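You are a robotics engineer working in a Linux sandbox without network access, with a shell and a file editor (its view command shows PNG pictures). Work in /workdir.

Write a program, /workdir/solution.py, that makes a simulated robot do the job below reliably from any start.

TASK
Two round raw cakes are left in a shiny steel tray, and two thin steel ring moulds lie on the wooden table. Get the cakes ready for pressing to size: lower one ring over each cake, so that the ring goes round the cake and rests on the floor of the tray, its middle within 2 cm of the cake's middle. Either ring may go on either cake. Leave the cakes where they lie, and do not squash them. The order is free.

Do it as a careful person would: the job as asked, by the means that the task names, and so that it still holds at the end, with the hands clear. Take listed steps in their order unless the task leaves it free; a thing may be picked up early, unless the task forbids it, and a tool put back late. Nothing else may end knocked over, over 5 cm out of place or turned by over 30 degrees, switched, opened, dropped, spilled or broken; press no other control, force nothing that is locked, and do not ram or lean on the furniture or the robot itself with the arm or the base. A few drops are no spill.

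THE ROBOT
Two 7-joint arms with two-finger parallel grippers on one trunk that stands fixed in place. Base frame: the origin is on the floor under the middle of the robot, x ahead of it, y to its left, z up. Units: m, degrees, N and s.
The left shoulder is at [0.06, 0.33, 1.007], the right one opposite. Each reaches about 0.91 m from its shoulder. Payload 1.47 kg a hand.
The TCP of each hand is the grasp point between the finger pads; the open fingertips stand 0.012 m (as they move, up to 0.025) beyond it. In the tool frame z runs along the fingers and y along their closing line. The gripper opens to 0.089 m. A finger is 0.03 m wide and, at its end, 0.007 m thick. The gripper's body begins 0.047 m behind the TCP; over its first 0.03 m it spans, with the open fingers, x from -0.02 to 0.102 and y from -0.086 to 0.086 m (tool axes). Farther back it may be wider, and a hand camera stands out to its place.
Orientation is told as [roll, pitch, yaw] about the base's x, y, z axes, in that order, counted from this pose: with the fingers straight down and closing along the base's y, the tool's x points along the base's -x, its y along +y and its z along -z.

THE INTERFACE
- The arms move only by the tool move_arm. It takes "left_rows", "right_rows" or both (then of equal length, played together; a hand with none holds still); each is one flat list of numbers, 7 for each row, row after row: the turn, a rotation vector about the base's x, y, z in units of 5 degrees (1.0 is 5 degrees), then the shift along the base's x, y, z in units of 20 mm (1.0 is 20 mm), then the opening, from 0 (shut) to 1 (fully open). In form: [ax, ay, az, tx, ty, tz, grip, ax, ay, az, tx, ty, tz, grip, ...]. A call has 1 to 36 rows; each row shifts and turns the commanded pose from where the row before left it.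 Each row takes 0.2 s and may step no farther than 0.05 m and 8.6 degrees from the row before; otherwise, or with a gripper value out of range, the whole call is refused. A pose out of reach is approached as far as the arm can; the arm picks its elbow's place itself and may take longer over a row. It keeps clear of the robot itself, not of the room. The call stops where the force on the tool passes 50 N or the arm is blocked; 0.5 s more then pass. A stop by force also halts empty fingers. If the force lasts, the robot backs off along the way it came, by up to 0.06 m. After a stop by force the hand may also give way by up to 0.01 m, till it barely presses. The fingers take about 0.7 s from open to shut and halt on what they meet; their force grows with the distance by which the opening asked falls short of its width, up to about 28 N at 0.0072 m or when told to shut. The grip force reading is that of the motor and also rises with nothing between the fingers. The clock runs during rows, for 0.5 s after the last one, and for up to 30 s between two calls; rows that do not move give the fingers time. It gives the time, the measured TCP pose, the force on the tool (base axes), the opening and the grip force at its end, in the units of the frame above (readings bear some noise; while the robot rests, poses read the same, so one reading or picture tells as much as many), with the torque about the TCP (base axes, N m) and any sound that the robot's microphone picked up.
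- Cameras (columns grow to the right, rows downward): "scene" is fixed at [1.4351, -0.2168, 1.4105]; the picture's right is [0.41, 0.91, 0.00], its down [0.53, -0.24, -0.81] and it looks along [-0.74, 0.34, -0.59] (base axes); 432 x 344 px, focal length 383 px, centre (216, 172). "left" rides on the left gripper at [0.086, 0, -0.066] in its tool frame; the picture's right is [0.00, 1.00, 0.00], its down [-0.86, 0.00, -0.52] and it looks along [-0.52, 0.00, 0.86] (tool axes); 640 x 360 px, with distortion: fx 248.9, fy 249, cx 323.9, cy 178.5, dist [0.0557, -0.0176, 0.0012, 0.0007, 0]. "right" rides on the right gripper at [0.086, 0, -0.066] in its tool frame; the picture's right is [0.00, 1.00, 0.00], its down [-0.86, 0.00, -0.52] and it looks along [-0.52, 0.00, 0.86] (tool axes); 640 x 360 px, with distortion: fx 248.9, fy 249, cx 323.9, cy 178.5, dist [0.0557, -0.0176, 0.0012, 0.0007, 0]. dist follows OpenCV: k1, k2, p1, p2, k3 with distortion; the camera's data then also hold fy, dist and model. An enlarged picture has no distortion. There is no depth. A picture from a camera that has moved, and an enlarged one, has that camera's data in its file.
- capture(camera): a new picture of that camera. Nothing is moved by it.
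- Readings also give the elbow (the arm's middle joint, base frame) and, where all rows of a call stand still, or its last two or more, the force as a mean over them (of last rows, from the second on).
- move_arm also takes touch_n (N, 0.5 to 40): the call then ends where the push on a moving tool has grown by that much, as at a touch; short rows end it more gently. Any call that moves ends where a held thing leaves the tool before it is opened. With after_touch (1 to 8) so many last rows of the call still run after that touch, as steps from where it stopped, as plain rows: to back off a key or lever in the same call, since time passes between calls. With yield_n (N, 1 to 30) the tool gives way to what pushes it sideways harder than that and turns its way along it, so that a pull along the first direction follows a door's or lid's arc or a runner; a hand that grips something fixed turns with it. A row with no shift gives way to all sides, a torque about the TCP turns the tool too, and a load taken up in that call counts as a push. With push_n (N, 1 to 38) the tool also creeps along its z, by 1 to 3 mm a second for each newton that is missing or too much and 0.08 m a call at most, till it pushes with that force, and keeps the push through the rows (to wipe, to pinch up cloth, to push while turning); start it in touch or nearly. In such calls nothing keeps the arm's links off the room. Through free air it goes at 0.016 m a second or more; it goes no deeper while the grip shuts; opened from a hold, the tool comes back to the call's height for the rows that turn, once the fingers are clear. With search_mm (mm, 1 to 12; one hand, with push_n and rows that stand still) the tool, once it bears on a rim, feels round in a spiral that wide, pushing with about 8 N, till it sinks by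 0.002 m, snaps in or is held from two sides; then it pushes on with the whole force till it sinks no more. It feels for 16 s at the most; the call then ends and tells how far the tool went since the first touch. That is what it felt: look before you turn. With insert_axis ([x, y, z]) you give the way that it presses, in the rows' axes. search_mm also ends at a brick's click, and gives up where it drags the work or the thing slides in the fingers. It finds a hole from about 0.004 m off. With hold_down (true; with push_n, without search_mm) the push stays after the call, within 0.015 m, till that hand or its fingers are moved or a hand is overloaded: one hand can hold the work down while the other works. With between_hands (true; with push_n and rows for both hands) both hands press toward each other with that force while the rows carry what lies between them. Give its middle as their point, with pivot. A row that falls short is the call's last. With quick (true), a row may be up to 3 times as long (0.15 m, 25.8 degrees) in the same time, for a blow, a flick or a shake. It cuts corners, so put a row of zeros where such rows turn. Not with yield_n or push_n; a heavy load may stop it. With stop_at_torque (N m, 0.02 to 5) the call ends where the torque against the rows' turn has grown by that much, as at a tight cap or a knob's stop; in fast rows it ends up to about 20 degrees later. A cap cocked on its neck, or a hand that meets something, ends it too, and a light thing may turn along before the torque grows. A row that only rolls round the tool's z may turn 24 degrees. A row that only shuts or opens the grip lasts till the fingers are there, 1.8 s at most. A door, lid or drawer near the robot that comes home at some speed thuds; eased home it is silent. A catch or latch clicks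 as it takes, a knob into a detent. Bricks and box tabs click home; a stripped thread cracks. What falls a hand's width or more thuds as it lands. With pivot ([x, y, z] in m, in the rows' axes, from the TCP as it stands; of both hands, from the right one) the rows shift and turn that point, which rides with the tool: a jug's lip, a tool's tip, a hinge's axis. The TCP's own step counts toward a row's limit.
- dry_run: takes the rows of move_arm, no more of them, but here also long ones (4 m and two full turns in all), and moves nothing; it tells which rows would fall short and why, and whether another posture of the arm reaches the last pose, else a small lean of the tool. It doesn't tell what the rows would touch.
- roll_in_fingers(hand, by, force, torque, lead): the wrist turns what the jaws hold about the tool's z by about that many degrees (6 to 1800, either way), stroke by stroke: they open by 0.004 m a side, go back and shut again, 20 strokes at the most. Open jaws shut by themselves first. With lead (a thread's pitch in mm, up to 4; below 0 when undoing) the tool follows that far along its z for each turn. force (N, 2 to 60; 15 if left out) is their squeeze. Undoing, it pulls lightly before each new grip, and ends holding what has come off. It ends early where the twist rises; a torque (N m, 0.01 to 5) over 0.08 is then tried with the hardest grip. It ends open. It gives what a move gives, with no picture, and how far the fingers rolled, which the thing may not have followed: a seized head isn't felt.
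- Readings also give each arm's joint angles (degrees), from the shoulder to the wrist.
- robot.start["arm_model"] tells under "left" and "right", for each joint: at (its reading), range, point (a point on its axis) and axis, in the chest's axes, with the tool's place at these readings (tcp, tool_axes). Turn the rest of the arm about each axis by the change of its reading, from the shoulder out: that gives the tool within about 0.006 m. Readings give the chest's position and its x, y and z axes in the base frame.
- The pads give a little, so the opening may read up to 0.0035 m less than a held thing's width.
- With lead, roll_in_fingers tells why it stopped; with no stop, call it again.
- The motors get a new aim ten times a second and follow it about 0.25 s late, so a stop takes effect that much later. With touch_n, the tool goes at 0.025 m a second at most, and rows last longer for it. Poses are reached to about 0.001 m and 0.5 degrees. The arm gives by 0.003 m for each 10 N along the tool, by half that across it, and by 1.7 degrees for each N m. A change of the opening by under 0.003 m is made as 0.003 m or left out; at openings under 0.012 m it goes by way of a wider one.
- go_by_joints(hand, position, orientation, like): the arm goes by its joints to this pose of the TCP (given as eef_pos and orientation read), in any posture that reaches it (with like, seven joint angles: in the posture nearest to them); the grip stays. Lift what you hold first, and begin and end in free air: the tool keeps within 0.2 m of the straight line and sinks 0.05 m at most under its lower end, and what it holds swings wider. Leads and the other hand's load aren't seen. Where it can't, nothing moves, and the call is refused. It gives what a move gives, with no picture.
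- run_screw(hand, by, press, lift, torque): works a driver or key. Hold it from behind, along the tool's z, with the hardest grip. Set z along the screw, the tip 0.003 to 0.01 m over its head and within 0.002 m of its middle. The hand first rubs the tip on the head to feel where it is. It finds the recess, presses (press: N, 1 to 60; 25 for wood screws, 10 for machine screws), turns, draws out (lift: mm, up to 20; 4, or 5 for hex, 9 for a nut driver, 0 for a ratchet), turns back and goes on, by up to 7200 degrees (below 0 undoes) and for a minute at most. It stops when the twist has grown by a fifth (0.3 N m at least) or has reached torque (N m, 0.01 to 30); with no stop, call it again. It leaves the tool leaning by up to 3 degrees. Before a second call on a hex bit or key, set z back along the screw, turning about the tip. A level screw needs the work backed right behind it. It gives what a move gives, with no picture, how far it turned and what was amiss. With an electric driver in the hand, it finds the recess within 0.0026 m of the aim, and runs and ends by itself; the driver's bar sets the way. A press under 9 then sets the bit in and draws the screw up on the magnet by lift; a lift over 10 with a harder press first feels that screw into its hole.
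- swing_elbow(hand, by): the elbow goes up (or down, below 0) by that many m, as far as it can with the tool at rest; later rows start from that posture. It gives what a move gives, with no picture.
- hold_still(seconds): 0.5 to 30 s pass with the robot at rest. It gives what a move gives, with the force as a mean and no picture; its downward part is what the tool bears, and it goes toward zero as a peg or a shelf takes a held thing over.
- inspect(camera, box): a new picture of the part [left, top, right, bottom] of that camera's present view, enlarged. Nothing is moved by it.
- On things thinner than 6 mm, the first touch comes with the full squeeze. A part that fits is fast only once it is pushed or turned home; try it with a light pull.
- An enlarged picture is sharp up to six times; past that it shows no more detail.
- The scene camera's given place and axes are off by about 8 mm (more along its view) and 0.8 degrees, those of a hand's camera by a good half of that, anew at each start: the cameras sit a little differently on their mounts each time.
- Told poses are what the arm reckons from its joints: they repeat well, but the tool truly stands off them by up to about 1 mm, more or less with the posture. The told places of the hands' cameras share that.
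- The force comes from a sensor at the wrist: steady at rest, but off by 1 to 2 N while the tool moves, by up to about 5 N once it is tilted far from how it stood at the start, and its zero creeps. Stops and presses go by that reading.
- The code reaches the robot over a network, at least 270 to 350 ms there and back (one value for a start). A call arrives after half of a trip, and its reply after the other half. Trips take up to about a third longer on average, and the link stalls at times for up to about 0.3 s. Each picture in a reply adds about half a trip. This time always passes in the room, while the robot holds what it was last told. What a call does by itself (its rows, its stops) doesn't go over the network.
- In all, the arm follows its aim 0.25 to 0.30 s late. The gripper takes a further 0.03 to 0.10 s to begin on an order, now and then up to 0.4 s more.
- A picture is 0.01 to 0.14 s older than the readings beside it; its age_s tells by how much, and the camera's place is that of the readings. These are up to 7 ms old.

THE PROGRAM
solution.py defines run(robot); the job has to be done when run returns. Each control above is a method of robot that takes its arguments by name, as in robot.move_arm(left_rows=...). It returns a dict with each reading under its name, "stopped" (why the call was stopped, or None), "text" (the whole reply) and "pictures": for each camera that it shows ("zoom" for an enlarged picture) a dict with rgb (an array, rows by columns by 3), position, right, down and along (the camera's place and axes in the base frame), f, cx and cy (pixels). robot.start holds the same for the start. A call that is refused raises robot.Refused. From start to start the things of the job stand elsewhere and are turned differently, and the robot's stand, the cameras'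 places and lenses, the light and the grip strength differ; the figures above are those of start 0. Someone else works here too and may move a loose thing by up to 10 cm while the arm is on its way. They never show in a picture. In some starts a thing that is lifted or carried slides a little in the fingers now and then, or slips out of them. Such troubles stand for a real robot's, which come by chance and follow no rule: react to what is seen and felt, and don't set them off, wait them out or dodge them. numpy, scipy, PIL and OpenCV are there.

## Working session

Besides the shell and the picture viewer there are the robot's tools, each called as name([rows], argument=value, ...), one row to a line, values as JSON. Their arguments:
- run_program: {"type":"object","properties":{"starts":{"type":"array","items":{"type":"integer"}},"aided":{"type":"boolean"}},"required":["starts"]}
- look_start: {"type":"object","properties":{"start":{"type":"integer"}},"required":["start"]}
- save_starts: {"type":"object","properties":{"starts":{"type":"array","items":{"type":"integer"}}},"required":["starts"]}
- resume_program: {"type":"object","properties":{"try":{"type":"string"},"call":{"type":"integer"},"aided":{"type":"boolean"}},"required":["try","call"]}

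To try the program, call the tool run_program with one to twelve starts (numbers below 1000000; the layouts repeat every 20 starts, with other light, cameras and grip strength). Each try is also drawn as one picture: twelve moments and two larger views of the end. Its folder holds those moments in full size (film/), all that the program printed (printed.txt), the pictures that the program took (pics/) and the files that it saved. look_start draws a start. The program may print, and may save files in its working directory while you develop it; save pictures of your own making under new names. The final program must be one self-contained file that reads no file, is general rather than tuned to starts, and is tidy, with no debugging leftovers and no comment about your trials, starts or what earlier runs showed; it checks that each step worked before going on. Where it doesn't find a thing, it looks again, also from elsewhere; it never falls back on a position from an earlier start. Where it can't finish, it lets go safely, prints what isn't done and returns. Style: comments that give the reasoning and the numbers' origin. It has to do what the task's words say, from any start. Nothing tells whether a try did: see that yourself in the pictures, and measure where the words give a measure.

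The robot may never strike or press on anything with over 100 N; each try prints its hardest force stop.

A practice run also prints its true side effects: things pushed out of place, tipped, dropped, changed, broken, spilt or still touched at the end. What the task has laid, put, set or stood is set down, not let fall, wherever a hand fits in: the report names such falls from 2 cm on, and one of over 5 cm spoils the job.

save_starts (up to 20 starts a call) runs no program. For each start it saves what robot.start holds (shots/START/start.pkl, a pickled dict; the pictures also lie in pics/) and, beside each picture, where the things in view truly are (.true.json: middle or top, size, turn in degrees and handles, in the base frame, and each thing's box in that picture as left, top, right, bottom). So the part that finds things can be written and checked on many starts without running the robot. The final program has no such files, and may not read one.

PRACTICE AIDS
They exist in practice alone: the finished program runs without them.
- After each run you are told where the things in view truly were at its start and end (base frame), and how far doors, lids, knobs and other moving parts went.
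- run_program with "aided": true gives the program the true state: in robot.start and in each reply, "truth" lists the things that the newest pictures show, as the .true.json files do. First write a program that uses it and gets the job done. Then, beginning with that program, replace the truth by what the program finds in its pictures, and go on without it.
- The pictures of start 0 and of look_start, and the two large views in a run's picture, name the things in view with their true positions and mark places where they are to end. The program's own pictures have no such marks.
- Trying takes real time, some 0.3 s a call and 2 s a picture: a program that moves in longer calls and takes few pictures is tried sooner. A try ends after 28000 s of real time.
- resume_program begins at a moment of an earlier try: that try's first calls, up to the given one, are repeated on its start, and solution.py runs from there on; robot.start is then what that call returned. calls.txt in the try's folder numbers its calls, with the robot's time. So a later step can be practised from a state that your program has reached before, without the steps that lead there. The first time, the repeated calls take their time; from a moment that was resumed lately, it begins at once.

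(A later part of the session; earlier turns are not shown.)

run_program(starts=[1,2,3,5,7,8,11,14,15,18], aided=true)

```text
start 1: the program ran to its end; ended at 72 s after 51 calls; force stops 0; side effects: none; picture: runs/003_start1/film.png
truly, at the start (base frame, m): ring mould middle [0.466, -0.033, 0.767], turned 107.0 degrees; tray bottom top [0.876, 0.111, 0.763], turned -44.0 degrees; ring mould middle [0.597, -0.179, 0.767], turned -98.0 degrees; raw cake middle [0.707, 0.053, 0.777]; raw cake middle [0.806, -0.047, 0.775]
truly, at the end (base frame, m): ring mould middle [0.707, 0.054, 0.77], turned 92.0 degrees; tray bottom top [0.876, 0.111, 0.763], turned -44.0 degrees; ring mould middle [0.804, -0.048, 0.77], turned -122.0 degrees; raw cake middle [0.707, 0.053, 0.777]; raw cake middle [0.806, -0.047, 0.775]; steel tray middle [0.876, 0.111, 0.783], turned -44.0 degrees; dough lump middle [0.808, -0.301, 0.771]; steel cup middle [1.185, -0.004, 0.815], turned -45.0 degrees; filling tray middle [1.198, -0.159, 0.776], turned -40.0 degrees; dough strip middle [0.919, -0.451, 0.769]
.8 at [0.7182, 0.0595, 0.8443] err 0.0010 0.4 F [-0.1, -0.3, -0.1] w 0.0672 27.6 q [ 46  51 -20  78  29  25 -17] []
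HELD [0.7182 0.0595 0.8443] [([0.718, 0.06, 0.825], 0), ([0.597, -0.179, 0.767], 0)]
t 34.8 at [0.7069, 0.0525, 0.8266] err 0.0006 0.3 F [0.0, 0.2, 0.0] w 0.0672 27.3 q [ 45  49 -18  82  31  21 -20] []
t 39.3 at [0.7073, 0.0534, 0.7897] err 0.0114 0.2 F [0.4, -0.1, 0.7] w 0.0672 27.8 q [ 44  53 -15  82  31  17 -21] ['stopped in row 16 (right hand): the force on the tool changed by as much as was asked; the commanded pose now ']
t 41.0 at [0.7072, 0.0533, 0.7897] err 0.0000 0.0 F [0.2, 0.3, 0.5] w 0.0888 0.1 q [ 44  53 -15  82  31  17 -21] []
t 42.4 at [0.7061, 0.0532, 0.8683] err 0.0009 0.2 F [0.0, 0.4, 0.7] w 0.0888 0.1 q [ 46  45 -20  82  27  25 -17] []
t 45.2 at [0.7789, -0.0577, 0.8803] err 0.0010 0.1 F [0.2, 0.1, 0.3] w 0.0888 0.1 q [ 36  48 -21  76  28  29 -16] []
t 48.5 at [0.5977, -0.1785, 0.8588] err 0.0015 0.1 F [0.1, 0.2, 0.2] w 0.0888 0.0 q [ 13  14   2 127  52  19 -78] []
t 51.0 at [0.597, -0.18, 0.8114] err 0.0017 0.1 F [0.0, -0.1, 0.3] w 0.0888 0.1 q [ 10  21   6 125  63  15 -89] []
t 54.3 at [0.5971, -0.1798, 0.7784] err 0.0065 0.1 F [-0.4, -0.1, 1.1] w 0.0888 0.1 q [  9  26   8 123  71  12 -98] ['stopped in row 10 (right hand): the force on the tool changed by as much as was asked; the commanded pose now ']
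t 55.3 at [0.5959, -0.1784, 0.7856] err 0.0013 0.1 F [0.2, 0.3, 0.3] w 0.0888 0.1 q [ 10  25   7 124  70  13 -96] []
t 57.3 at [0.5962, -0.1785, 0.7857] err 0.0000 0.0 F [0.3, 0.2, 0.3] w 0.0668 27.8 q [ 10  25   7 124  69  13 -96] []
t 59.2 at [0.5966, -0.1793, 0.844] err 0.0006 0.4 F [0.1, -0.1, -0.1] w 0.0668 28.0 q [ 13  16   2 126  56  18 -82] []
t 62.2 at [0.818, -0.0422, 0.8442] err 0.0010 0.2 F [0.1, 0.0, -0.2] w 0.0668 27.9 q [ 33  62 -22  57  29  34 -14] []
HELD [ 0.818  -0.0422  0.8442] [([0.707, 0.054, 0.77], 0), ([0.817, -0.042, 0.824], 0)]
t 63.9 at [0.8051, -0.0467, 0.8265] err 0.0010 0.4 F [0.0, 0.2, -0.2] w 0.0668 27.9 q [ 34  60 -21  64  30  29 -16] []
t 68.3 at [0.8072, -0.047, 0.7912] err 0.0129 0.1 F [0.3, 0.4, 0.8] w 0.0668 27.9 q [ 33  64 -19  62  31  27 -16] ['stopped in row 16 (right hand): the force on the tool changed by as much as was asked; the commanded pose now ']
t 70.2 at [0.8072, -0.047, 0.7912] err 0.0000 0.0 F [0.1, 0.2, 0.3] w 0.0888 0.1 q [ 33  64 -19  62  31  27 -16] []
t 71.4 at [0.8052, -0.047, 0.8667] err 0.0019 0.2 F [0.1, 0.3, 0.0] w 0.0888 0.0 q [ 34  56 -22  64  28  33 -14] []

start 2: the program ran to its end; ended at 69 s after 51 calls; force stops 0; side effects: ring mould was let fall 4 cm into its place; picture: runs/003_start2/film.png
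truly, at the start (base frame, m): ring mould middle [0.525, -0.102, 0.767], turned 162.0 degrees; tray bottom top [0.841, 0.147, 0.763], turned -44.0 degrees; ring mould middle [0.64, -0.157, 0.767], turned -60.0 degrees; raw cake middle [0.671, 0.088, 0.777]; raw cake middle [0.771, -0.011, 0.775]; dough lump middle [0.772, -0.265, 0.771]; steel tray middle [0.841, 0.147, 0.783], turned -44.0 degrees
truly, at the end (base frame, m): ring mould middle [0.524, -0.101, 0.767], turned 160.0 degrees; tray bottom top [0.841, 0.147, 0.764], turned -44.0 degrees; ring mould middle [0.77, -0.011, 0.77], turned -86.0 degrees; raw cake middle [0.656, 0.106, 0.774]; raw cake middle [0.771, -0.011, 0.775]; steel tray middle [0.841, 0.147, 0.783], turned -44.0 degrees; dough lump middle [0.772, -0.265, 0.771]; steel cup middle [1.15, 0.032, 0.815], turned -45.0 degrees; filling tray middle [1.163, -0.124, 0.776], turned -40.0 degrees; dough strip middle [0.884, -0.416, 0.769]
at [0.6806, 0.0947, 0.8442] err 0.0007 0.4 F [0.0, -0.3, 0.1] w 0.0 23.0 q [ 60  52 -35  80  50  29 -29] []
HELD [0.6806 0.0947 0.8442] [([0.524, -0.101, 0.767], 0), ([0.64, -0.157, 0.767], 0)]
t 34.3 at [0.6709, 0.0876, 0.8272] err 0.0006 0.4 F [0.0, -0.1, -0.1] w 0.0 22.8 q [ 61  52 -33  84  52  25 -32] []
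t 37.6 at [0.6708, 0.0884, 0.8079] err 0.0291 0.3 F [0.0, -0.2, 1.5] w 0.0 22.8 q [ 60  53 -31  84  52  23 -33] ['stopped in row 10 (right hand): the force on the tool changed by as much as was asked; the commanded pose now ']
t 39.8 at [0.6709, 0.0873, 0.8069] err 0.0000 0.0 F [0.0, 0.0, 0.2] w 0.0888 0.1 q [ 59  53 -31  84  52  23 -32] []
t 41.2 at [0.6708, 0.0886, 0.8696] err 0.0010 0.2 F [-0.1, -0.2, 0.1] w 0.0888 0.1 q [ 62  48 -35  84  47  28 -28] []
t 43.3 at [0.7431, -0.0224, 0.8799] err 0.0010 0.2 F [-0.1, 0.3, 0.0] w 0.0888 0.1 q [ 52  50 -39  81  49  32 -28] []
t 45.8 at [0.6407, -0.1583, 0.86] err 0.0015 0.3 F [0.0, -0.3, -0.1] w 0.0888 0.1 q [ 40  24 -27 115  62  28 -81] []
t 47.5 at [0.64, -0.1562, 0.8101] err 0.0008 0.0 F [0.1, 0.1, 0.3] w 0.0888 0.0 q [ 36  30 -22 114  71  26 -89] []
t 51.0 at [0.6405, -0.1586, 0.779] err 0.0072 0.2 F [0.0, -0.4, 0.6] w 0.0888 0.2 q [ 35  34 -21 112  77  25 -95] ['stopped in row 10 (right hand): the force on the tool changed by as much as was asked; the commanded pose now ']
t 52.0 at [0.6388, -0.1564, 0.7862] err 0.0014 0.2 F [0.1, -0.1, 0.1] w 0.0888 0.1 q [ 36  33 -21 113  76  25 -93] []
t 54.0 at [0.6396, -0.1556, 0.7865] err 0.0000 0.0 F [0.0, -0.1, 0.0] w 0.0672 27.3 q [ 36  33 -21 113  76  25 -93] []
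t 55.9 at [0.6387, -0.1578, 0.8442] err 0.0017 0.2 F [0.3, 0.0, 0.0] w 0.0672 27.6 q [ 39  25 -26 115  64  28 -83] []
t 58.6 at [0.7837, -0.0057, 0.8456] err 0.0019 0.5 F [0.0, -0.3, -0.5] w 0.0668 26.9 q [ 45  61 -35  65  48  35 -24] []
HELD [ 0.7837 -0.0057  0.8456] [([0.524, -0.101, 0.767], 0), ([0.783, -0.005, 0.826], 2)]
t 60.3 at [0.7703, -0.0114, 0.8272] err 0.0008 0.1 F [0.2, -0.3, 0.0] w 0.0668 26.9 q [ 47  59 -34  71  49  30 -26] []
t 64.9 at [0.7709, -0.011, 0.7902] err 0.0112 0.2 F [-0.1, 0.0, 0.8] w 0.0668 26.8 q [ 46  63 -33  69  52  28 -28] ['stopped in row 16 (right hand): the force on the tool changed by as much as was asked; the commanded pose now ']
t 66.6 at [0.771, -0.0112, 0.7901] err 0.0000 0.0 F [0.0, -0.1, -0.1] w 0.0888 0.1 q [ 46  63 -33  69  52  28 -28] []
t 68.0 at [0.7708, -0.0108, 0.8694] err 0.0005 0.2 F [0.0, -0.2, 0.2] w 0.0888 0.0 q [ 48  56 -37  70  47  35 -24] []

start 3: the program ran to its end; ended at 77 s after 51 calls; force stops 0; side effects: none; picture: runs/003_start3/film.png
truly, at the start (base frame, m): ring mould middle [0.401, -0.012, 0.767], turned -145.0 degrees; tray bottom top [0.805, 0.111, 0.763], turned -44.0 degrees; ring mould middle [0.473, -0.116, 0.767], turned -156.0 degrees; raw cake middle [0.636, 0.053, 0.777]; raw cake middle [0.736, -0.047, 0.775]; steel tray middle [0.805, 0.111, 0.783], turned -44.0 degrees; dough lump middle [0.737, -0.301, 0.771]
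truly, at the end (base frame, m): ring mould middle [0.637, 0.052, 0.77], turned -158.0 degrees; tray bottom top [0.805, 0.111, 0.763], turned -44.0 degrees; ring mould middle [0.736, -0.047, 0.77], turned -180.0 degrees; raw cake middle [0.636, 0.053, 0.777]; raw cake middle [0.736, -0.047, 0.775]; steel tray middle [0.805, 0.111, 0.783], turned -44.0 degrees; dough lump middle [0.737, -0.301, 0.771]; steel cup middle [1.114, -0.004, 0.815], turned -45.0 degrees; filling tray middle [1.127, -0.159, 0.776], turned -40.0 degrees; dough strip middle [0.848, -0.451, 0.769]
.3 F [0.5, -0.2, 0.0] w 0.0672 27.9 q [ 78  55 -56  93  75  35 -43] []
HELD [0.6456 0.0598 0.8429] [([0.645, 0.059, 0.825], 0), ([0.473, -0.116, 0.767], 0)]
t 35.8 at [0.6361, 0.0535, 0.8267] err 0.0012 0.3 F [0.5, 0.3, -0.1] w 0.0672 28.0 q [ 78  54 -54  96  78  33 -47] []
t 40.4 at [0.637, 0.0525, 0.7888] err 0.0113 0.1 F [0.2, -0.1, 0.7] w 0.0672 27.8 q [ 76  58 -51  94  83  30 -51] ['stopped in row 16 (right hand): the force on the tool changed by as much as was asked; the commanded pose now ']
t 42.2 at [0.6365, 0.0534, 0.7889] err 0.0000 0.0 F [0.1, -0.2, 0.2] w 0.0888 0.1 q [ 76  58 -51  94  83  30 -51] []
t 43.6 at [0.6358, 0.052, 0.8672] err 0.0011 0.1 F [0.4, -0.2, 0.0] w 0.0888 0.1 q [ 81  51 -58  96  73  36 -44] []
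t 46.8 at [0.7079, -0.0571, 0.8795] err 0.0016 0.2 F [0.5, -0.1, 0.1] w 0.0888 0.1 q [ 69  53 -61  93  72  39 -41] []
t 50.6 at [0.4734, -0.1165, 0.8614] err 0.0015 0.3 F [0.1, -0.2, 0.1] w 0.0888 0.0 q [125   8 -94 145  72  14 -80] []
t 53.3 at [0.4724, -0.1158, 0.8091] err 0.0011 0.3 F [0.3, -0.4, 0.2] w 0.0888 0.2 q [  95   20  -64  142   98   22 -101] []
t 56.9 at [0.4729, -0.1164, 0.7782] err 0.0062 0.2 F [-0.2, -0.3, 1.0] w 0.0888 0.2 q [  90   27  -60  140  107   28 -107] ['stopped in row 10 (right hand): the force on the tool changed by as much as was asked; the commanded pose now ']
t 57.9 at [0.474, -0.1161, 0.7853] err 0.0011 0.3 F [0.3, -0.4, -0.2] w 0.0888 0.1 q [  91   26  -60  140  105   27 -106] []
t 59.8 at [0.4739, -0.116, 0.7861] err 0.0000 0.0 F [0.3, -0.4, 0.0] w 0.0668 27.5 q [  91   26  -60  140  105   27 -106] []
t 61.9 at [0.4723, -0.1149, 0.8438] err 0.0014 0.4 F [0.1, -0.6, -0.4] w 0.0668 27.6 q [102   8 -70 144  79  13 -87] []
t 65.3 at [0.7475, -0.0429, 0.8434] err 0.0011 0.4 F [0.1, -0.3, 0.6] w 0.0668 27.8 q [ 61  62 -56  80  74  40 -39] []
HELD [ 0.7475 -0.0429  0.8434] [([0.637, 0.052, 0.77], 0), ([0.746, -0.043, 0.824], 0)]
t 67.2 at [0.7363, -0.0471, 0.8266] err 0.0005 0.2 F [0.6, -0.3, -0.1] w 0.0668 27.8 q [ 62  61 -55  84  76  37 -41] []
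t 72.0 at [0.7364, -0.0468, 0.7897] err 0.0115 0.2 F [0.3, -0.6, 0.9] w 0.0668 28.0 q [ 61  65 -53  83  80  35 -44] ['stopped in row 16 (right hand): the force on the tool changed by as much as was asked; the commanded pose now ']
t 73.8 at [0.7364, -0.0467, 0.7897] err 0.0000 0.0 F [0.4, -0.3, 0.2] w 0.0888 0.1 q [ 61  65 -53  83  80  35 -44] []
t 76.0 at [0.7357, -0.0466, 0.8674] err 0.0009 0.4 F [0.5, -0.3, 0.1] w 0.0888 0.1 q [ 64  59 -59  84  72  41 -38] []

start 5: the program ran to its end; ended at 73 s after 51 calls; force stops 0; side effects: none; picture: runs/003_start5/film.png
truly, at the start (base frame, m): ring mould middle [0.417, -0.084, 0.767], turned 27.0 degrees; tray bottom top [0.841, 0.076, 0.763], turned -44.0 degrees; ring mould middle [0.564, -0.195, 0.767], turned 26.0 degrees; raw cake middle [0.671, 0.018, 0.777]; raw cake middle [0.771, -0.082, 0.775]
truly, at the end (base frame, m): ring mould middle [0.67, 0.018, 0.77], turned 10.0 degrees; tray bottom top [0.841, 0.076, 0.763], turned -44.0 degrees; ring mould middle [0.772, -0.082, 0.77], turned 0.0 degrees; raw cake middle [0.671, 0.018, 0.777]; raw cake middle [0.771, -0.082, 0.775]; steel tray middle [0.841, 0.076, 0.783], turned -44.0 degrees; dough lump middle [0.772, -0.336, 0.771]; steel cup middle [1.15, -0.039, 0.815], turned -45.0 degrees; filling tray middle [1.163, -0.195, 0.776], turned -40.0 degrees; dough strip middle [0.884, -0.486, 0.769]
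816 0.0245 0.8435] [([0.681, 0.024, 0.825], 1), ([0.564, -0.195, 0.767], 0)]
t 36.3 at [0.671, 0.0174, 0.8256] err 0.0006 0.3 F [0.0, -0.2, -0.2] w 0.0668 23.7 q [ 173  -50 -137   94  -66   26   42] []
t 40.7 at [0.6709, 0.0191, 0.7888] err 0.0111 0.3 F [-0.1, 0.0, 0.6] w 0.0668 23.6 q [ 169  -59 -130   92  -81   31   49] ['stopped in row 15 (right hand): the force on the tool changed by as much as was asked; the commanded pose now ']
t 42.7 at [0.6702, 0.0183, 0.7888] err 0.0000 0.0 F [0.0, 0.0, -0.1] w 0.0888 0.1 q [ 169  -59 -130   92  -81   30   49] []
t 44.1 at [0.6707, 0.0175, 0.8676] err 0.0006 0.2 F [0.0, 0.0, 0.0] w 0.0888 0.0 q [ 164  -53 -122   93  -72   37   42] []
t 46.3 at [0.743, -0.0911, 0.8798] err 0.0009 0.4 F [0.0, 0.4, -0.3] w 0.0888 0.1 q [ 158  -54 -123   87  -68   38   38] []
t 48.9 at [0.5644, -0.1951, 0.8608] err 0.0009 0.7 F [-0.2, -0.3, 0.0] w 0.0888 0.1 q [ 110  -48 -102  132  -66   24    7] []
t 50.7 at [0.5646, -0.1951, 0.809] err 0.0012 0.5 F [-0.2, 0.0, 0.0] w 0.0888 0.0 q [ 118  -50 -113  131  -74   19   11] []
t 54.2 at [0.5633, -0.1951, 0.7779] err 0.0059 0.3 F [0.1, 0.4, 1.1] w 0.0888 0.1 q [ 122  -51 -120  129  -81   16   17] ['stopped in row 10 (right hand): the force on the tool changed by as much as was asked; the commanded pose now ']
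t 55.3 at [0.5632, -0.1955, 0.7852] err 0.0010 0.4 F [-0.2, -0.2, 0.1] w 0.0888 0.0 q [ 122  -50 -118  130  -81   16   16] []
t 57.3 at [0.5633, -0.1954, 0.7854] err 0.0000 0.0 F [-0.1, -0.1, 0.0] w 0.0668 23.4 q [ 122  -50 -118  130  -81   16   16] []
t 59.4 at [0.5645, -0.1945, 0.8443] err 0.0008 0.1 F [0.0, 0.7, 0.2] w 0.0668 23.7 q [ 112  -48 -105  132  -68   23    8] []
t 62.6 at [0.783, -0.0784, 0.8437] err 0.0008 0.4 F [0.0, -0.4, -0.1] w 0.0668 24.3 q [ 166  -63 -127   74  -70   40   35] []
HELD [ 0.783  -0.0784  0.8437] [([0.67, 0.018, 0.77], 0), ([0.783, -0.079, 0.824], 1)]
t 64.2 at [0.7708, -0.0826, 0.8266] err 0.0009 0.3 F [-0.1, -0.2, 0.1] w 0.0668 24.1 q [ 164  -63 -128   78  -72   37   37] []
t 68.7 at [0.771, -0.0825, 0.7898] err 0.0119 0.3 F [-0.4, -0.3, 0.6] w 0.0668 23.9 q [ 165  -66 -130   77  -75   35   39] ['stopped in row 15 (right hand): the force on the tool changed by as much as was asked; the commanded pose now ']
t 70.5 at [0.7709, -0.0826, 0.7898] err 0.0000 0.0 F [-0.2, 0.1, 0.0] w 0.0888 0.1 q [ 165  -66 -130   77  -75   34   39] []
t 71.9 at [0.77, -0.0817, 0.8676] err 0.0011 0.2 F [0.1, -0.2, 0.2] w 0.0888 0.1 q [ 162  -60 -124   78  -70   41   36] []

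start 7: the program ran to its end; ended at 76 s after 51 calls; force stops 0; side effects: none; picture: runs/003_start7/film.png
truly, at the start (base frame, m): ring mould middle [0.348, 0.016, 0.767], turned 109.0 degrees; tray bottom top [0.77, 0.147, 0.763], turned -44.0 degrees; ring mould middle [0.52, -0.116, 0.767], turned 60.0 degrees; raw cake middle [0.601, 0.088, 0.777]; raw cake middle [0.7, -0.011, 0.775]; dough lump middle [0.702, -0.265, 0.771]; dough strip middle [0.813, -0.416, 0.769]; steel tray middle [0.77, 0.147, 0.783], turned -44.0 degrees
truly, at the end (base frame, m): ring mould middle [0.601, 0.088, 0.77], turned 101.0 degrees; tray bottom top [0.77, 0.147, 0.763], turned -44.0 degrees; ring mould middle [0.701, -0.01, 0.77], turned 41.0 degrees; raw cake middle [0.601, 0.088, 0.777]; raw cake middle [0.7, -0.011, 0.775]; steel tray middle [0.77, 0.147, 0.783], turned -44.0 degrees; dough lump middle [0.702, -0.265, 0.771]; steel cup middle [1.079, 0.032, 0.815], turned -45.0 degrees; filling tray middle [1.092, -0.124, 0.776], turned -40.0 degrees; dough strip middle [0.813, -0.416, 0.769]
LD [0.6106 0.0965 0.8439] [([0.611, 0.096, 0.825], 0), ([0.52, -0.116, 0.767], 0)]
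t 38.5 at [0.6009, 0.0878, 0.8274] err 0.0010 0.3 F [-0.7, 0.2, 0.1] w 0.0672 27.6 q [-124  -38  162  103   37   12  -27] []
t 43.1 at [0.601, 0.0879, 0.7894] err 0.0110 0.3 F [-0.6, 0.1, 0.3] w 0.0672 27.9 q [-122  -43  161  100   50   11  -38] ['stopped in row 16 (right hand): the force on the tool changed by as much as was asked; the commanded pose now ']
t 44.9 at [0.601, 0.0876, 0.7894] err 0.0000 0.0 F [-0.7, 0.4, 0.2] w 0.0888 0.0 q [-122  -43  161  100   50   11  -38] []
t 46.3 at [0.6, 0.0878, 0.8674] err 0.0014 0.4 F [-0.8, 0.1, 0.1] w 0.0888 0.2 q [-113  -36  149  102   43   20  -30] []
t 48.5 at [0.6732, -0.0232, 0.8808] err 0.0014 0.3 F [-0.7, 0.5, 0.2] w 0.0888 0.0 q [-122  -36  146  100   44   22  -30] []
t 51.2 at [0.521, -0.1172, 0.8602] err 0.0016 0.6 F [-0.6, 0.4, 0.6] w 0.0888 0.1 q [-123   -7  150  137   65   14  -78] []
t 53.1 at [0.52, -0.1164, 0.8102] err 0.0004 0.0 F [-0.4, 0.2, 0.1] w 0.0888 0.0 q [-122  -17  150  134   87   16  -97] []
t 56.6 at [0.5204, -0.1155, 0.7782] err 0.0062 0.1 F [-0.3, 0.0, 0.6] w 0.0888 0.6 q [-122  -23  149  131   98   18 -106] ['stopped in row 10 (right hand): the force on the tool changed by as much as was asked; the commanded pose now ']
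t 57.8 at [0.5201, -0.1168, 0.7859] err 0.0008 0.1 F [-0.6, 0.2, 0.2] w 0.0888 0.1 q [-121  -22  149  132   95   18 -105] []
t 59.9 at [0.5197, -0.1165, 0.7856] err 0.0000 0.0 F [-0.6, 0.2, 0.3] w 0.0672 28.3 q [-121  -22  149  132   96   18 -105] []
t 62.1 at [0.5194, -0.1157, 0.8441] err 0.0007 0.1 F [-0.4, 0.2, 0.0] w 0.0672 28.6 q [-115  -11  142  136   73   16  -85] []
t 65.2 at [0.7115, -0.0056, 0.8444] err 0.0008 0.3 F [-0.6, 0.1, 0.0] w 0.0672 28.1 q [-120  -51  137   87   60   29  -36] []
HELD [ 0.7115 -0.0056  0.8444] [([0.601, 0.088, 0.77], 0), ([0.712, -0.005, 0.826], 0)]
t 67.2 at [0.7, -0.0108, 0.8264] err 0.0003 0.1 F [-0.5, 0.2, -0.3] w 0.0672 28.1 q [-120  -51  139   90   63   26  -39] []
t 71.9 at [0.7003, -0.0104, 0.7889] err 0.0107 0.1 F [-0.9, 0.2, 0.7] w 0.0672 27.3 q [-123  -54  144   89   65   23  -42] ['stopped in row 16 (right hand): the force on the tool changed by as much as was asked; the commanded pose now ']
t 74.1 at [0.7003, -0.0104, 0.7889] err 0.0000 0.0 F [-0.7, -0.1, 0.2] w 0.0888 0.1 q [-123  -54  144   89   65   23  -42] []
t 75.6 at [0.699, -0.0116, 0.8677] err 0.0013 0.3 F [-0.8, 0.2, 0.2] w 0.0888 0.0 q [-117  -47  135   92   59   29  -36] []

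start 8: the program ran to its end; ended at 74 s after 51 calls; force stops 0; side effects: none; picture: runs/003_start8/film.png
truly, at the start (base frame, m): ring mould middle [0.535, -0.035, 0.767], turned 134.0 degrees; tray bottom top [0.841, 0.217, 0.763], turned -44.0 degrees; ring mould middle [0.638, -0.128, 0.767], turned -18.0 degrees; raw cake middle [0.671, 0.159, 0.777]; raw cake middle [0.771, 0.059, 0.775]
truly, at the end (base frame, m): ring mould middle [0.669, 0.158, 0.77], turned 122.0 degrees; tray bottom top [0.841, 0.217, 0.763], turned -44.0 degrees; ring mould middle [0.771, 0.058, 0.77], turned -36.0 degrees; raw cake middle [0.671, 0.159, 0.777]; raw cake middle [0.771, 0.059, 0.775]; steel tray middle [0.841, 0.217, 0.783], turned -44.0 degrees; dough lump middle [0.772, -0.195, 0.771]; steel cup middle [1.15, 0.102, 0.815], turned -45.0 degrees; filling tray middle [1.163, -0.053, 0.776], turned -40.0 degrees; dough strip middle [0.884, -0.345, 0.769]
3] []
t 35.6 at [0.6805, 0.1671, 0.8436] err 0.0010 0.3 F [0.0, 0.0, -0.2] w 0.0668 26.5 q [ 57  60 -30  64  41  33 -21] []
HELD [0.6805 0.1671 0.8436] [([0.679, 0.166, 0.826], 3), ([0.638, -0.128, 0.767], 0)]
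t 37.5 at [0.6704, 0.1595, 0.828] err 0.0018 0.6 F [0.2, 0.2, 0.0] w 0.0668 26.5 q [ 58  58 -29  70  43  28 -23] []
t 41.9 at [0.6712, 0.1599, 0.7891] err 0.0107 0.1 F [0.1, 0.1, 0.7] w 0.0668 26.7 q [ 56  62 -26  68  43  26 -24] ['stopped in row 16 (right hand): the force on the tool changed by as much as was asked; the commanded pose now ']
t 43.8 at [0.6708, 0.1588, 0.789] err 0.0000 0.0 F [0.3, 0.1, 0.2] w 0.0888 0.1 q [ 56  62 -26  69  43  26 -24] []
t 45.2 at [0.6709, 0.1591, 0.8691] err 0.0007 0.2 F [0.1, 0.0, 0.3] w 0.0888 0.1 q [ 58  54 -30  70  39  33 -20] []
t 47.3 at [0.7438, 0.0454, 0.8792] err 0.0014 0.2 F [0.0, 0.1, 0.2] w 0.0888 0.0 q [ 50  54 -32  70  41  35 -21] []
t 50.5 at [0.6389, -0.1282, 0.8603] err 0.0010 0.4 F [0.0, 0.0, 0.1] w 0.0888 0.1 q [ 36  24 -19 114  57  25 -74] []
t 53.1 at [0.6376, -0.1277, 0.8102] err 0.0005 0.4 F [0.2, 0.1, 0.1] w 0.0888 0.1 q [ 32  29 -13 114  66  20 -84] []
t 56.5 at [0.638, -0.1277, 0.7783] err 0.0063 0.5 F [0.1, 0.1, 0.9] w 0.0888 0.2 q [ 31  34 -12 112  72  20 -90] ['stopped in row 10 (right hand): the force on the tool changed by as much as was asked; the commanded pose now ']
t 57.5 at [0.6374, -0.1281, 0.7857] err 0.0006 0.3 F [0.0, -0.1, 0.3] w 0.0888 0.1 q [ 32  32 -13 112  71  20 -88] []
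t 59.5 at [0.6376, -0.128, 0.7861] err 0.0000 0.0 F [-0.2, 0.1, 0.0] w 0.0668 27.7 q [ 31  32 -12 112  72  19 -89] []
t 61.5 at [0.6379, -0.1293, 0.844] err 0.0013 0.4 F [0.0, 0.2, 0.0] w 0.0668 27.5 q [ 35  25 -17 114  60  24 -78] []
t 64.8 at [0.7822, 0.0656, 0.8437] err 0.0012 0.3 F [-0.1, 0.0, -0.2] w 0.0668 26.9 q [ 43  69 -32  47  40  40 -15] []
HELD [0.7822 0.0656 0.8437] [([0.669, 0.158, 0.77], 0), ([0.782, 0.066, 0.818], 0)]
t 66.2 at [0.7711, 0.0601, 0.8278] err 0.0019 0.3 F [0.0, 0.0, 0.3] w 0.0668 27.2 q [ 45  66 -31  56  41  35 -19] []
t 70.2 at [0.7713, 0.0583, 0.7962] err 0.0179 0.4 F [0.2, 0.2, 1.0] w 0.0668 27.1 q [ 44  69 -29  56  42  32 -20] ['stopped in row 14 (right hand): the force on the tool changed by as much as was asked; the commanded pose now ']
t 72.1 at [0.7713, 0.0585, 0.7962] err 0.0000 0.0 F [0.0, 0.1, 0.1] w 0.0888 0.2 q [ 44  69 -29  55  42  32 -19] []
t 73.5 at [0.7708, 0.0583, 0.8684] err 0.0007 0.3 F [-0.1, -0.1, 0.1] w 0.0888 0.0 q [ 45  62 -31  56  39  38 -17] []

start 11: the program ran to its end; ended at 74 s after 51 calls; force stops 0; side effects: none; picture: runs/003_start11/film.png
truly, at the start (base frame, m): ring mould middle [0.395, -0.065, 0.767], turned -18.0 degrees; tray bottom top [0.805, 0.111, 0.763], turned -44.0 degrees; ring mould middle [0.546, -0.161, 0.767], turned 170.0 degrees; raw cake middle [0.636, 0.053, 0.777]; raw cake middle [0.736, -0.047, 0.775]; dough lump middle [0.737, -0.301, 0.771]; dough strip middle [0.848, -0.451, 0.769]
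truly, at the end (base frame, m): ring mould middle [0.636, 0.053, 0.77], turned -31.0 degrees; tray bottom top [0.805, 0.111, 0.763], turned -44.0 degrees; ring mould middle [0.737, -0.047, 0.77], turned 146.0 degrees; raw cake middle [0.636, 0.053, 0.777]; raw cake middle [0.736, -0.047, 0.775]; steel tray middle [0.805, 0.111, 0.783], turned -44.0 degrees; dough lump middle [0.737, -0.301, 0.771]; steel cup middle [1.114, -0.004, 0.815], turned -45.0 degrees; filling tray middle [1.127, -0.159, 0.776], turned -40.0 degrees; dough strip middle [0.848, -0.451, 0.769]
0.8441] err 0.0008 0.4 F [0.3, 0.0, 0.4] w 0.0669 27.9 q [ 83  64 -68  92  86  44 -46] []
HELD [0.6458 0.0594 0.8441] [([0.646, 0.059, 0.825], 0), ([0.546, -0.161, 0.767], 0)]
t 37.2 at [0.6375, 0.0527, 0.8273] err 0.0016 0.3 F [0.4, 0.1, 0.1] w 0.0669 28.5 q [ 84  64 -66  95  88  42 -48] []
t 41.8 at [0.6365, 0.0531, 0.7895] err 0.0107 0.3 F [0.2, -0.3, 0.8] w 0.0669 28.3 q [ 82  67 -63  94  93  40 -51] ['stopped in row 16 (right hand): the force on the tool changed by as much as was asked; the commanded pose now ']
t 44.3 at [0.6348, 0.0538, 0.7884] err 0.0000 0.0 F [0.4, 0.2, 0.5] w 0.089 0.1 q [ 83  66 -63  95  93  40 -52] []
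t 45.8 at [0.6361, 0.0522, 0.8694] err 0.0010 0.3 F [0.2, -0.3, 0.7] w 0.089 0.0 q [ 86  60 -70  95  83  46 -45] []
t 48.1 at [0.708, -0.0589, 0.8798] err 0.0005 0.3 F [0.2, -0.2, 0.2] w 0.089 0.0 q [ 74  62 -72  92  83  47 -43] []
t 51.1 at [0.5473, -0.1603, 0.8607] err 0.0016 0.4 F [0.5, -0.2, 0.3] w 0.089 0.0 q [ 94  38 -83 132  88  49 -92] []
t 53.7 at [0.5455, -0.162, 0.8095] err 0.0012 0.4 F [0.5, -0.2, 0.3] w 0.089 0.0 q [  87   42  -74  133   99   48 -100] []
t 57.0 at [0.5459, -0.1597, 0.7785] err 0.0066 0.4 F [0.2, -0.1, 0.9] w 0.089 0.0 q [  83   46  -68  132  105   48 -103] ['stopped in row 10 (right hand): the force on the tool changed by as much as was asked; the commanded pose now ']
t 58.0 at [0.5463, -0.1615, 0.7858] err 0.0006 0.2 F [0.4, 0.1, 0.2] w 0.089 0.1 q [  84   44  -69  132  102   48 -103] []
t 60.0 at [0.5465, -0.1615, 0.7858] err 0.0000 0.0 F [0.7, 0.1, 0.2] w 0.0672 27.9 q [  84   44  -69  132  102   48 -103] []
t 61.9 at [0.5452, -0.161, 0.8443] err 0.0008 0.3 F [0.5, 0.1, 0.1] w 0.0672 28.2 q [ 92  38 -80 133  91  48 -95] []
t 64.8 at [0.7477, -0.0427, 0.8445] err 0.0007 0.5 F [0.6, -0.2, 0.3] w 0.0672 27.7 q [ 65  68 -67  80  83  47 -39] []
HELD [ 0.7477 -0.0427  0.8445] [([0.636, 0.053, 0.77], 0), ([0.748, -0.042, 0.825], 0)]
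t 66.3 at [0.736, -0.0471, 0.8277] err 0.0012 0.5 F [0.3, 0.3, 0.2] w 0.0672 27.9 q [ 66  68 -65  84  86  44 -43] []
t 70.7 at [0.736, -0.0466, 0.7897] err 0.0112 0.2 F [0.7, -0.3, 1.2] w 0.0672 27.3 q [ 65  71 -62  83  89  42 -44] ['stopped in row 16 (right hand): the force on the tool changed by as much as was asked; the commanded pose now ']
t 72.4 at [0.7359, -0.0465, 0.7897] err 0.0000 0.0 F [0.7, -0.2, 0.5] w 0.089 0.0 q [ 65  71 -62  83  89  42 -44] []
t 73.7 at [0.7353, -0.0479, 0.8677] err 0.0014 0.3 F [0.5, -0.2, -0.4] w 0.089 0.0 q [ 68  65 -69  84  82  48 -40] []

start 14: the program ran to its end; ended at 79 s after 51 calls; force stops 0; side effects: none; picture: runs/003_start14/film.png
truly, at the start (base frame, m): ring mould middle [0.467, 0.059, 0.767], turned 72.0 degrees; tray bottom top [0.841, 0.217, 0.763], turned -44.0 degrees; ring mould middle [0.571, -0.103, 0.767], turned 153.0 degrees; raw cake middle [0.671, 0.159, 0.777]; raw cake middle [0.771, 0.059, 0.775]
truly, at the end (base frame, m): ring mould middle [0.672, 0.16, 0.77], turned 64.0 degrees; tray bottom top [0.841, 0.217, 0.763], turned -44.0 degrees; ring mould middle [0.772, 0.059, 0.77], turned 136.0 degrees; raw cake middle [0.671, 0.159, 0.777]; raw cake middle [0.771, 0.059, 0.775]; steel tray middle [0.841, 0.217, 0.783], turned -44.0 degrees; dough lump middle [0.772, -0.195, 0.771]; steel cup middle [1.15, 0.102, 0.815], turned -45.0 degrees; filling tray middle [1.163, -0.053, 0.776], turned -40.0 degrees; dough strip middle [0.884, -0.345, 0.769]
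, 0.8448] err 0.0015 0.4 F [-0.5, -0.2, -0.5] w 0.0668 27.5 q [ 46  56 -11  66  16  29  -9] []
HELD [0.6815 0.1674 0.8448] [([0.682, 0.168, 0.821], 0), ([0.571, -0.103, 0.767], 0)]
t 39.0 at [0.67, 0.1601, 0.8265] err 0.0015 0.3 F [-0.6, -0.4, -0.2] w 0.0668 27.5 q [ 46  54 -11  72  16  24  -9] []
t 43.3 at [0.6713, 0.1595, 0.7946] err 0.0160 0.4 F [-0.6, -0.1, 0.4] w 0.0668 27.8 q [ 46  58 -10  71  16  20  -9] ['stopped in row 14 (right hand): the force on the tool changed by as much as was asked; the commanded pose now ']
t 45.1 at [0.6705, 0.1587, 0.7946] err 0.0000 0.0 F [-0.8, -0.3, 0.1] w 0.0888 0.1 q [ 46  58 -10  72  16  20 -10] []
t 47.2 at [0.6718, 0.1578, 0.8675] err 0.0018 0.3 F [-0.7, -0.2, -0.1] w 0.0888 0.1 q [ 46  51 -10  71  15  28  -9] []
t 49.7 at [0.7444, 0.045, 0.88] err 0.0005 0.1 F [-0.5, -0.1, -0.1] w 0.0888 0.0 q [ 37  49 -12  72  16  29  -9] []
t 53.2 at [0.5712, -0.1032, 0.8619] err 0.0019 0.0 F [-0.7, -0.3, -0.1] w 0.0888 0.0 q [ 10  14  16 129  42  11 -62] []
t 55.9 at [0.5712, -0.1028, 0.809] err 0.0010 0.0 F [-0.4, -0.4, 0.0] w 0.0888 0.0 q [  4  22  23 128  51   4 -73] []
t 59.5 at [0.5712, -0.103, 0.7785] err 0.0065 0.0 F [-0.5, -0.3, 0.4] w 0.0888 0.0 q [ -1  29  29 127  54  -2 -79] ['stopped in row 10 (right hand): the force on the tool changed by as much as was asked; the commanded pose now ']
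t 60.6 at [0.57, -0.1028, 0.7853] err 0.0012 0.0 F [-0.4, -0.5, -0.1] w 0.0888 0.2 q [  0  27  28 127  54  -1 -77] []
t 62.7 at [0.5702, -0.1024, 0.7855] err 0.0000 0.0 F [-0.6, -0.4, 0.1] w 0.0672 28.1 q [  0  27  28 127  54  -1 -77] []
t 64.9 at [0.5713, -0.1037, 0.8452] err 0.0010 0.0 F [-0.5, -0.2, -0.2] w 0.0672 27.7 q [  8  16  18 129  45   9 -65] []
t 68.4 at [0.7821, 0.0654, 0.8439] err 0.0010 0.2 F [-0.4, -0.2, -0.7] w 0.0672 28.1 q [ 35  65 -14  49  18  36  -8] []
HELD [0.7821 0.0654 0.8439] [([0.672, 0.16, 0.77], 0), ([0.782, 0.066, 0.824], 0)]
t 70.2 at [0.7711, 0.0582, 0.8271] err 0.0010 0.5 F [-0.5, -0.4, -0.3] w 0.0672 28.0 q [ 36  62 -14  58  19  31  -9] []
t 74.7 at [0.7717, 0.0583, 0.7914] err 0.0129 0.1 F [-0.6, -0.4, 0.6] w 0.0672 28.5 q [ 36  66 -12  57  19  28 -10] ['stopped in row 15 (right hand): the force on the tool changed by as much as was asked; the commanded pose now ']
t 76.5 at [0.7716, 0.0584, 0.7913] err 0.0000 0.0 F [-0.6, -0.2, 0.0] w 0.0888 0.1 q [ 36  66 -12  57  19  28 -10] []
t 78.0 at [0.7697, 0.0589, 0.8684] err 0.0013 0.3 F [-0.3, -0.3, 0.0] w 0.0888 0.0 q [ 36  58 -14  58  18  34  -8] []

start 15: the program ran to its end; ended at 72 s after 51 calls; force stops 0; side effects: none; picture: runs/003_start15/film.png
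truly, at the start (base frame, m): ring mould middle [0.379, 0.023, 0.767], turned -135.0 degrees; tray bottom top [0.805, 0.182, 0.763], turned -44.0 degrees; ring mould middle [0.521, -0.109, 0.767], turned -97.0 degrees; raw cake middle [0.636, 0.124, 0.777]; raw cake middle [0.736, 0.024, 0.775]; dough lump middle [0.737, -0.23, 0.771]
truly, at the end (base frame, m): ring mould middle [0.636, 0.126, 0.77], turned -143.0 degrees; tray bottom top [0.805, 0.182, 0.763], turned -44.0 degrees; ring mould middle [0.736, 0.024, 0.77], turned -114.0 degrees; raw cake middle [0.636, 0.124, 0.777]; raw cake middle [0.736, 0.024, 0.775]; steel tray middle [0.805, 0.182, 0.783], turned -44.0 degrees; dough lump middle [0.737, -0.23, 0.771]; steel cup middle [1.114, 0.067, 0.815], turned -45.0 degrees; filling tray middle [1.127, -0.089, 0.776], turned -40.0 degrees; dough strip middle [0.848, -0.38, 0.769]
46] err 0.0008 0.2 F [0.0, 0.3, 0.3] w 0.0673 27.4 q [ 58  48 -25  84  39  24 -24] []
HELD [0.6458 0.1321 0.8446] [([0.646, 0.132, 0.826], 0), ([0.521, -0.109, 0.767], 0)]
t 36.1 at [0.6356, 0.1231, 0.8263] err 0.0010 0.2 F [0.1, -0.2, -0.2] w 0.0673 27.8 q [ 58  47 -23  88  40  20 -26] []
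t 40.5 at [0.6367, 0.1252, 0.7896] err 0.0112 0.3 F [0.3, -0.1, 0.5] w 0.0673 27.8 q [ 56  51 -20  86  42  16 -28] ['stopped in row 15 (right hand): the force on the tool changed by as much as was asked; the commanded pose now ']
t 42.3 at [0.6366, 0.1243, 0.7895] err 0.0000 0.0 F [0.1, -0.1, 0.1] w 0.0889 0.0 q [ 56  51 -20  86  41  17 -28] []
t 43.7 at [0.6353, 0.1244, 0.8681] err 0.0009 0.1 F [0.0, 0.0, 0.2] w 0.0889 0.0 q [ 60  43 -26  88  36  24 -23] []
t 45.9 at [0.7098, 0.0109, 0.8802] err 0.0009 0.1 F [-0.1, 0.2, 0.4] w 0.0889 0.0 q [ 51  43 -29  87  39  26 -24] []
t 48.6 at [0.5201, -0.1104, 0.8599] err 0.0017 0.4 F [0.2, 0.1, 0.0] w 0.0889 0.0 q [ 39   7 -10 138  60  11 -74] []
t 50.4 at [0.5222, -0.1085, 0.8107] err 0.0015 0.4 F [0.0, -0.1, -0.1] w 0.0889 0.0 q [ 39  15  -9 133  82  11 -94] []
t 53.8 at [0.5211, -0.1097, 0.7786] err 0.0066 0.3 F [-0.2, -0.2, 0.8] w 0.0889 0.1 q [  37   21   -7  130   94   11 -107] ['stopped in row 10 (right hand): the force on the tool changed by as much as was asked; the commanded pose now ']
t 54.9 at [0.5207, -0.1086, 0.7858] err 0.0006 0.5 F [0.1, -0.2, -0.1] w 0.0889 0.0 q [  37   20   -7  131   93   10 -105] []
t 56.9 at [0.5209, -0.1086, 0.7858] err 0.0000 0.0 F [0.0, 0.1, 0.2] w 0.0665 27.9 q [  37   20   -7  131   93   10 -105] []
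t 59.1 at [0.5205, -0.1086, 0.8447] err 0.0006 0.3 F [0.3, 0.2, -0.4] w 0.0665 27.5 q [ 40   9 -11 136  67  11 -81] []
t 62.3 at [0.7469, 0.0297, 0.8457] err 0.0011 0.2 F [0.3, -0.3, -0.1] w 0.0665 28.2 q [ 47  55 -29  73  41  29 -23] []
HELD [0.7469 0.0297 0.8457] [([0.636, 0.126, 0.77], 0), ([0.746, 0.03, 0.826], 1)]
t 64.0 at [0.7356, 0.0236, 0.8263] err 0.0006 0.3 F [0.2, -0.5, -0.1] w 0.0665 27.6 q [ 48  54 -27  77  42  26 -25] []
t 68.4 at [0.7368, 0.0238, 0.7896] err 0.0110 0.3 F [0.4, -0.2, 0.6] w 0.0665 27.8 q [ 46  58 -25  76  43  22 -26] ['stopped in row 15 (right hand): the force on the tool changed by as much as was asked; the commanded pose now ']
t 70.4 at [0.7358, 0.0241, 0.7895] err 0.0000 0.0 F [0.3, -0.1, 0.1] w 0.0889 0.2 q [ 46  58 -25  76  43  22 -26] []
t 71.7 at [0.735, 0.0237, 0.8682] err 0.0011 0.3 F [0.0, -0.2, -0.3] w 0.0889 0.0 q [ 48  50 -28  78  39  29 -22] []

start 18: the program ran to its end; ended at 71 s after 51 calls; force stops 0; side effects: none; picture: runs/003_start18/film.png
truly, at the start (base frame, m): ring mould middle [0.503, -0.042, 0.767], turned 88.0 degrees; tray bottom top [0.841, 0.147, 0.763], turned -44.0 degrees; ring mould middle [0.594, -0.127, 0.767], turned 115.0 degrees; raw cake middle [0.671, 0.088, 0.777]; raw cake middle [0.771, -0.011, 0.775]
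truly, at the end (base frame, m): ring mould middle [0.511, -0.045, 0.767], turned 83.0 degrees; tray bottom top [0.841, 0.147, 0.764], turned -44.0 degrees; ring mould middle [0.768, -0.013, 0.77], turned 92.0 degrees; raw cake middle [0.667, 0.086, 0.774]; raw cake middle [0.771, -0.011, 0.775]; steel tray middle [0.841, 0.147, 0.783], turned -44.0 degrees; dough lump middle [0.772, -0.265, 0.771]; steel cup middle [1.15, 0.032, 0.815], turned -45.0 degrees; filling tray middle [1.163, -0.124, 0.776], turned -40.0 degrees; dough strip middle [0.884, -0.416, 0.769]
 0.8449] err 0.0009 0.3 F [-0.3, -0.4, -0.1] w 0.0 21.3 q [ 47  47 -16  82  24  22 -15] []
HELD [0.6813 0.0954 0.8449] [([0.511, -0.045, 0.767], 0), ([0.594, -0.127, 0.767], 0)]
t 33.9 at [0.6705, 0.0869, 0.8255] err 0.0015 0.2 F [-0.4, -0.3, -0.7] w 0.0 21.6 q [ 47  46 -14  87  26  18 -17] []
t 37.1 at [0.6713, 0.0886, 0.8067] err 0.0283 0.1 F [-0.5, -0.2, 1.3] w 0.0 21.2 q [ 46  49 -13  86  26  16 -18] ['stopped in row 10 (right hand): the force on the tool changed by as much as was asked; the commanded pose now ']
t 39.2 at [0.6709, 0.088, 0.8057] err 0.0000 0.0 F [-0.3, -0.1, -0.2] w 0.0888 0.0 q [ 46  49 -13  86  26  16 -18] []
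t 40.6 at [0.6708, 0.0875, 0.8689] err 0.0007 0.1 F [-0.1, 0.1, -0.2] w 0.0888 0.1 q [ 48  42 -16  87  23  22 -15] []
t 42.8 at [0.743, -0.022, 0.8794] err 0.0015 0.1 F [-0.3, 0.0, -0.2] w 0.0888 0.0 q [ 38  44 -18  83  24  25 -15] []
t 45.4 at [0.5938, -0.1277, 0.861] err 0.0012 0.4 F [-0.4, 0.1, -0.2] w 0.0888 0.1 q [ 14  16   7 126  47  15 -69] []
t 47.1 at [0.5952, -0.1264, 0.81] err 0.0013 0.1 F [-0.4, 0.0, 0.1] w 0.0888 0.0 q [ 10  23  13 124  56   9 -79] []
t 50.5 at [0.5943, -0.1285, 0.7781] err 0.0063 0.1 F [-0.7, 0.3, 0.7] w 0.0888 0.1 q [  7  28  17 122  64   6 -88] ['stopped in row 10 (right hand): the force on the tool changed by as much as was asked; the commanded pose now ']
t 51.5 at [0.5935, -0.1266, 0.7854] err 0.0007 0.1 F [-0.1, -0.2, -0.2] w 0.0888 0.1 q [  8  27  16 123  62   6 -86] []
t 53.5 at [0.5937, -0.1263, 0.7855] err 0.0000 0.0 F [-0.6, 0.0, -0.3] w 0.0667 27.7 q [  8  27  16 123  62   6 -86] []
t 55.6 at [0.5939, -0.1273, 0.8438] err 0.0004 0.1 F [-0.2, 0.0, -0.6] w 0.0667 28.1 q [ 14  18   8 125  50  13 -72] []
t 59.3 at [0.7818, -0.0063, 0.844] err 0.0003 0.3 F [0.0, -0.1, -0.5] w 0.0667 27.7 q [ 36  56 -19  67  26  29 -14] []
HELD [ 0.7818 -0.0063  0.844 ] [([0.511, -0.045, 0.767], 0), ([0.782, -0.007, 0.826], 0)]
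t 61.7 at [0.7723, -0.0095, 0.8265] err 0.0020 0.4 F [-0.3, -0.2, -0.2] w 0.0667 27.7 q [ 37  55 -18  72  28  24 -16] []
t 66.2 at [0.7714, -0.0115, 0.7895] err 0.0114 0.2 F [-0.2, 0.3, 0.4] w 0.0664 28.3 q [ 36  59 -16  72  28  21 -17] ['stopped in row 16 (right hand): the force on the tool changed by as much as was asked; the commanded pose now ']
t 68.8 at [0.7704, -0.0115, 0.7897] err 0.0000 0.0 F [-0.3, -0.3, -0.2] w 0.0888 0.0 q [ 36  58 -16  72  28  21 -17] []
t 70.2 at [0.7702, -0.0109, 0.8673] err 0.0011 0.2 F [-0.4, -0.2, 0.1] w 0.0888 0.0 q [ 37  51 -18  72  25  29 -14] []
```

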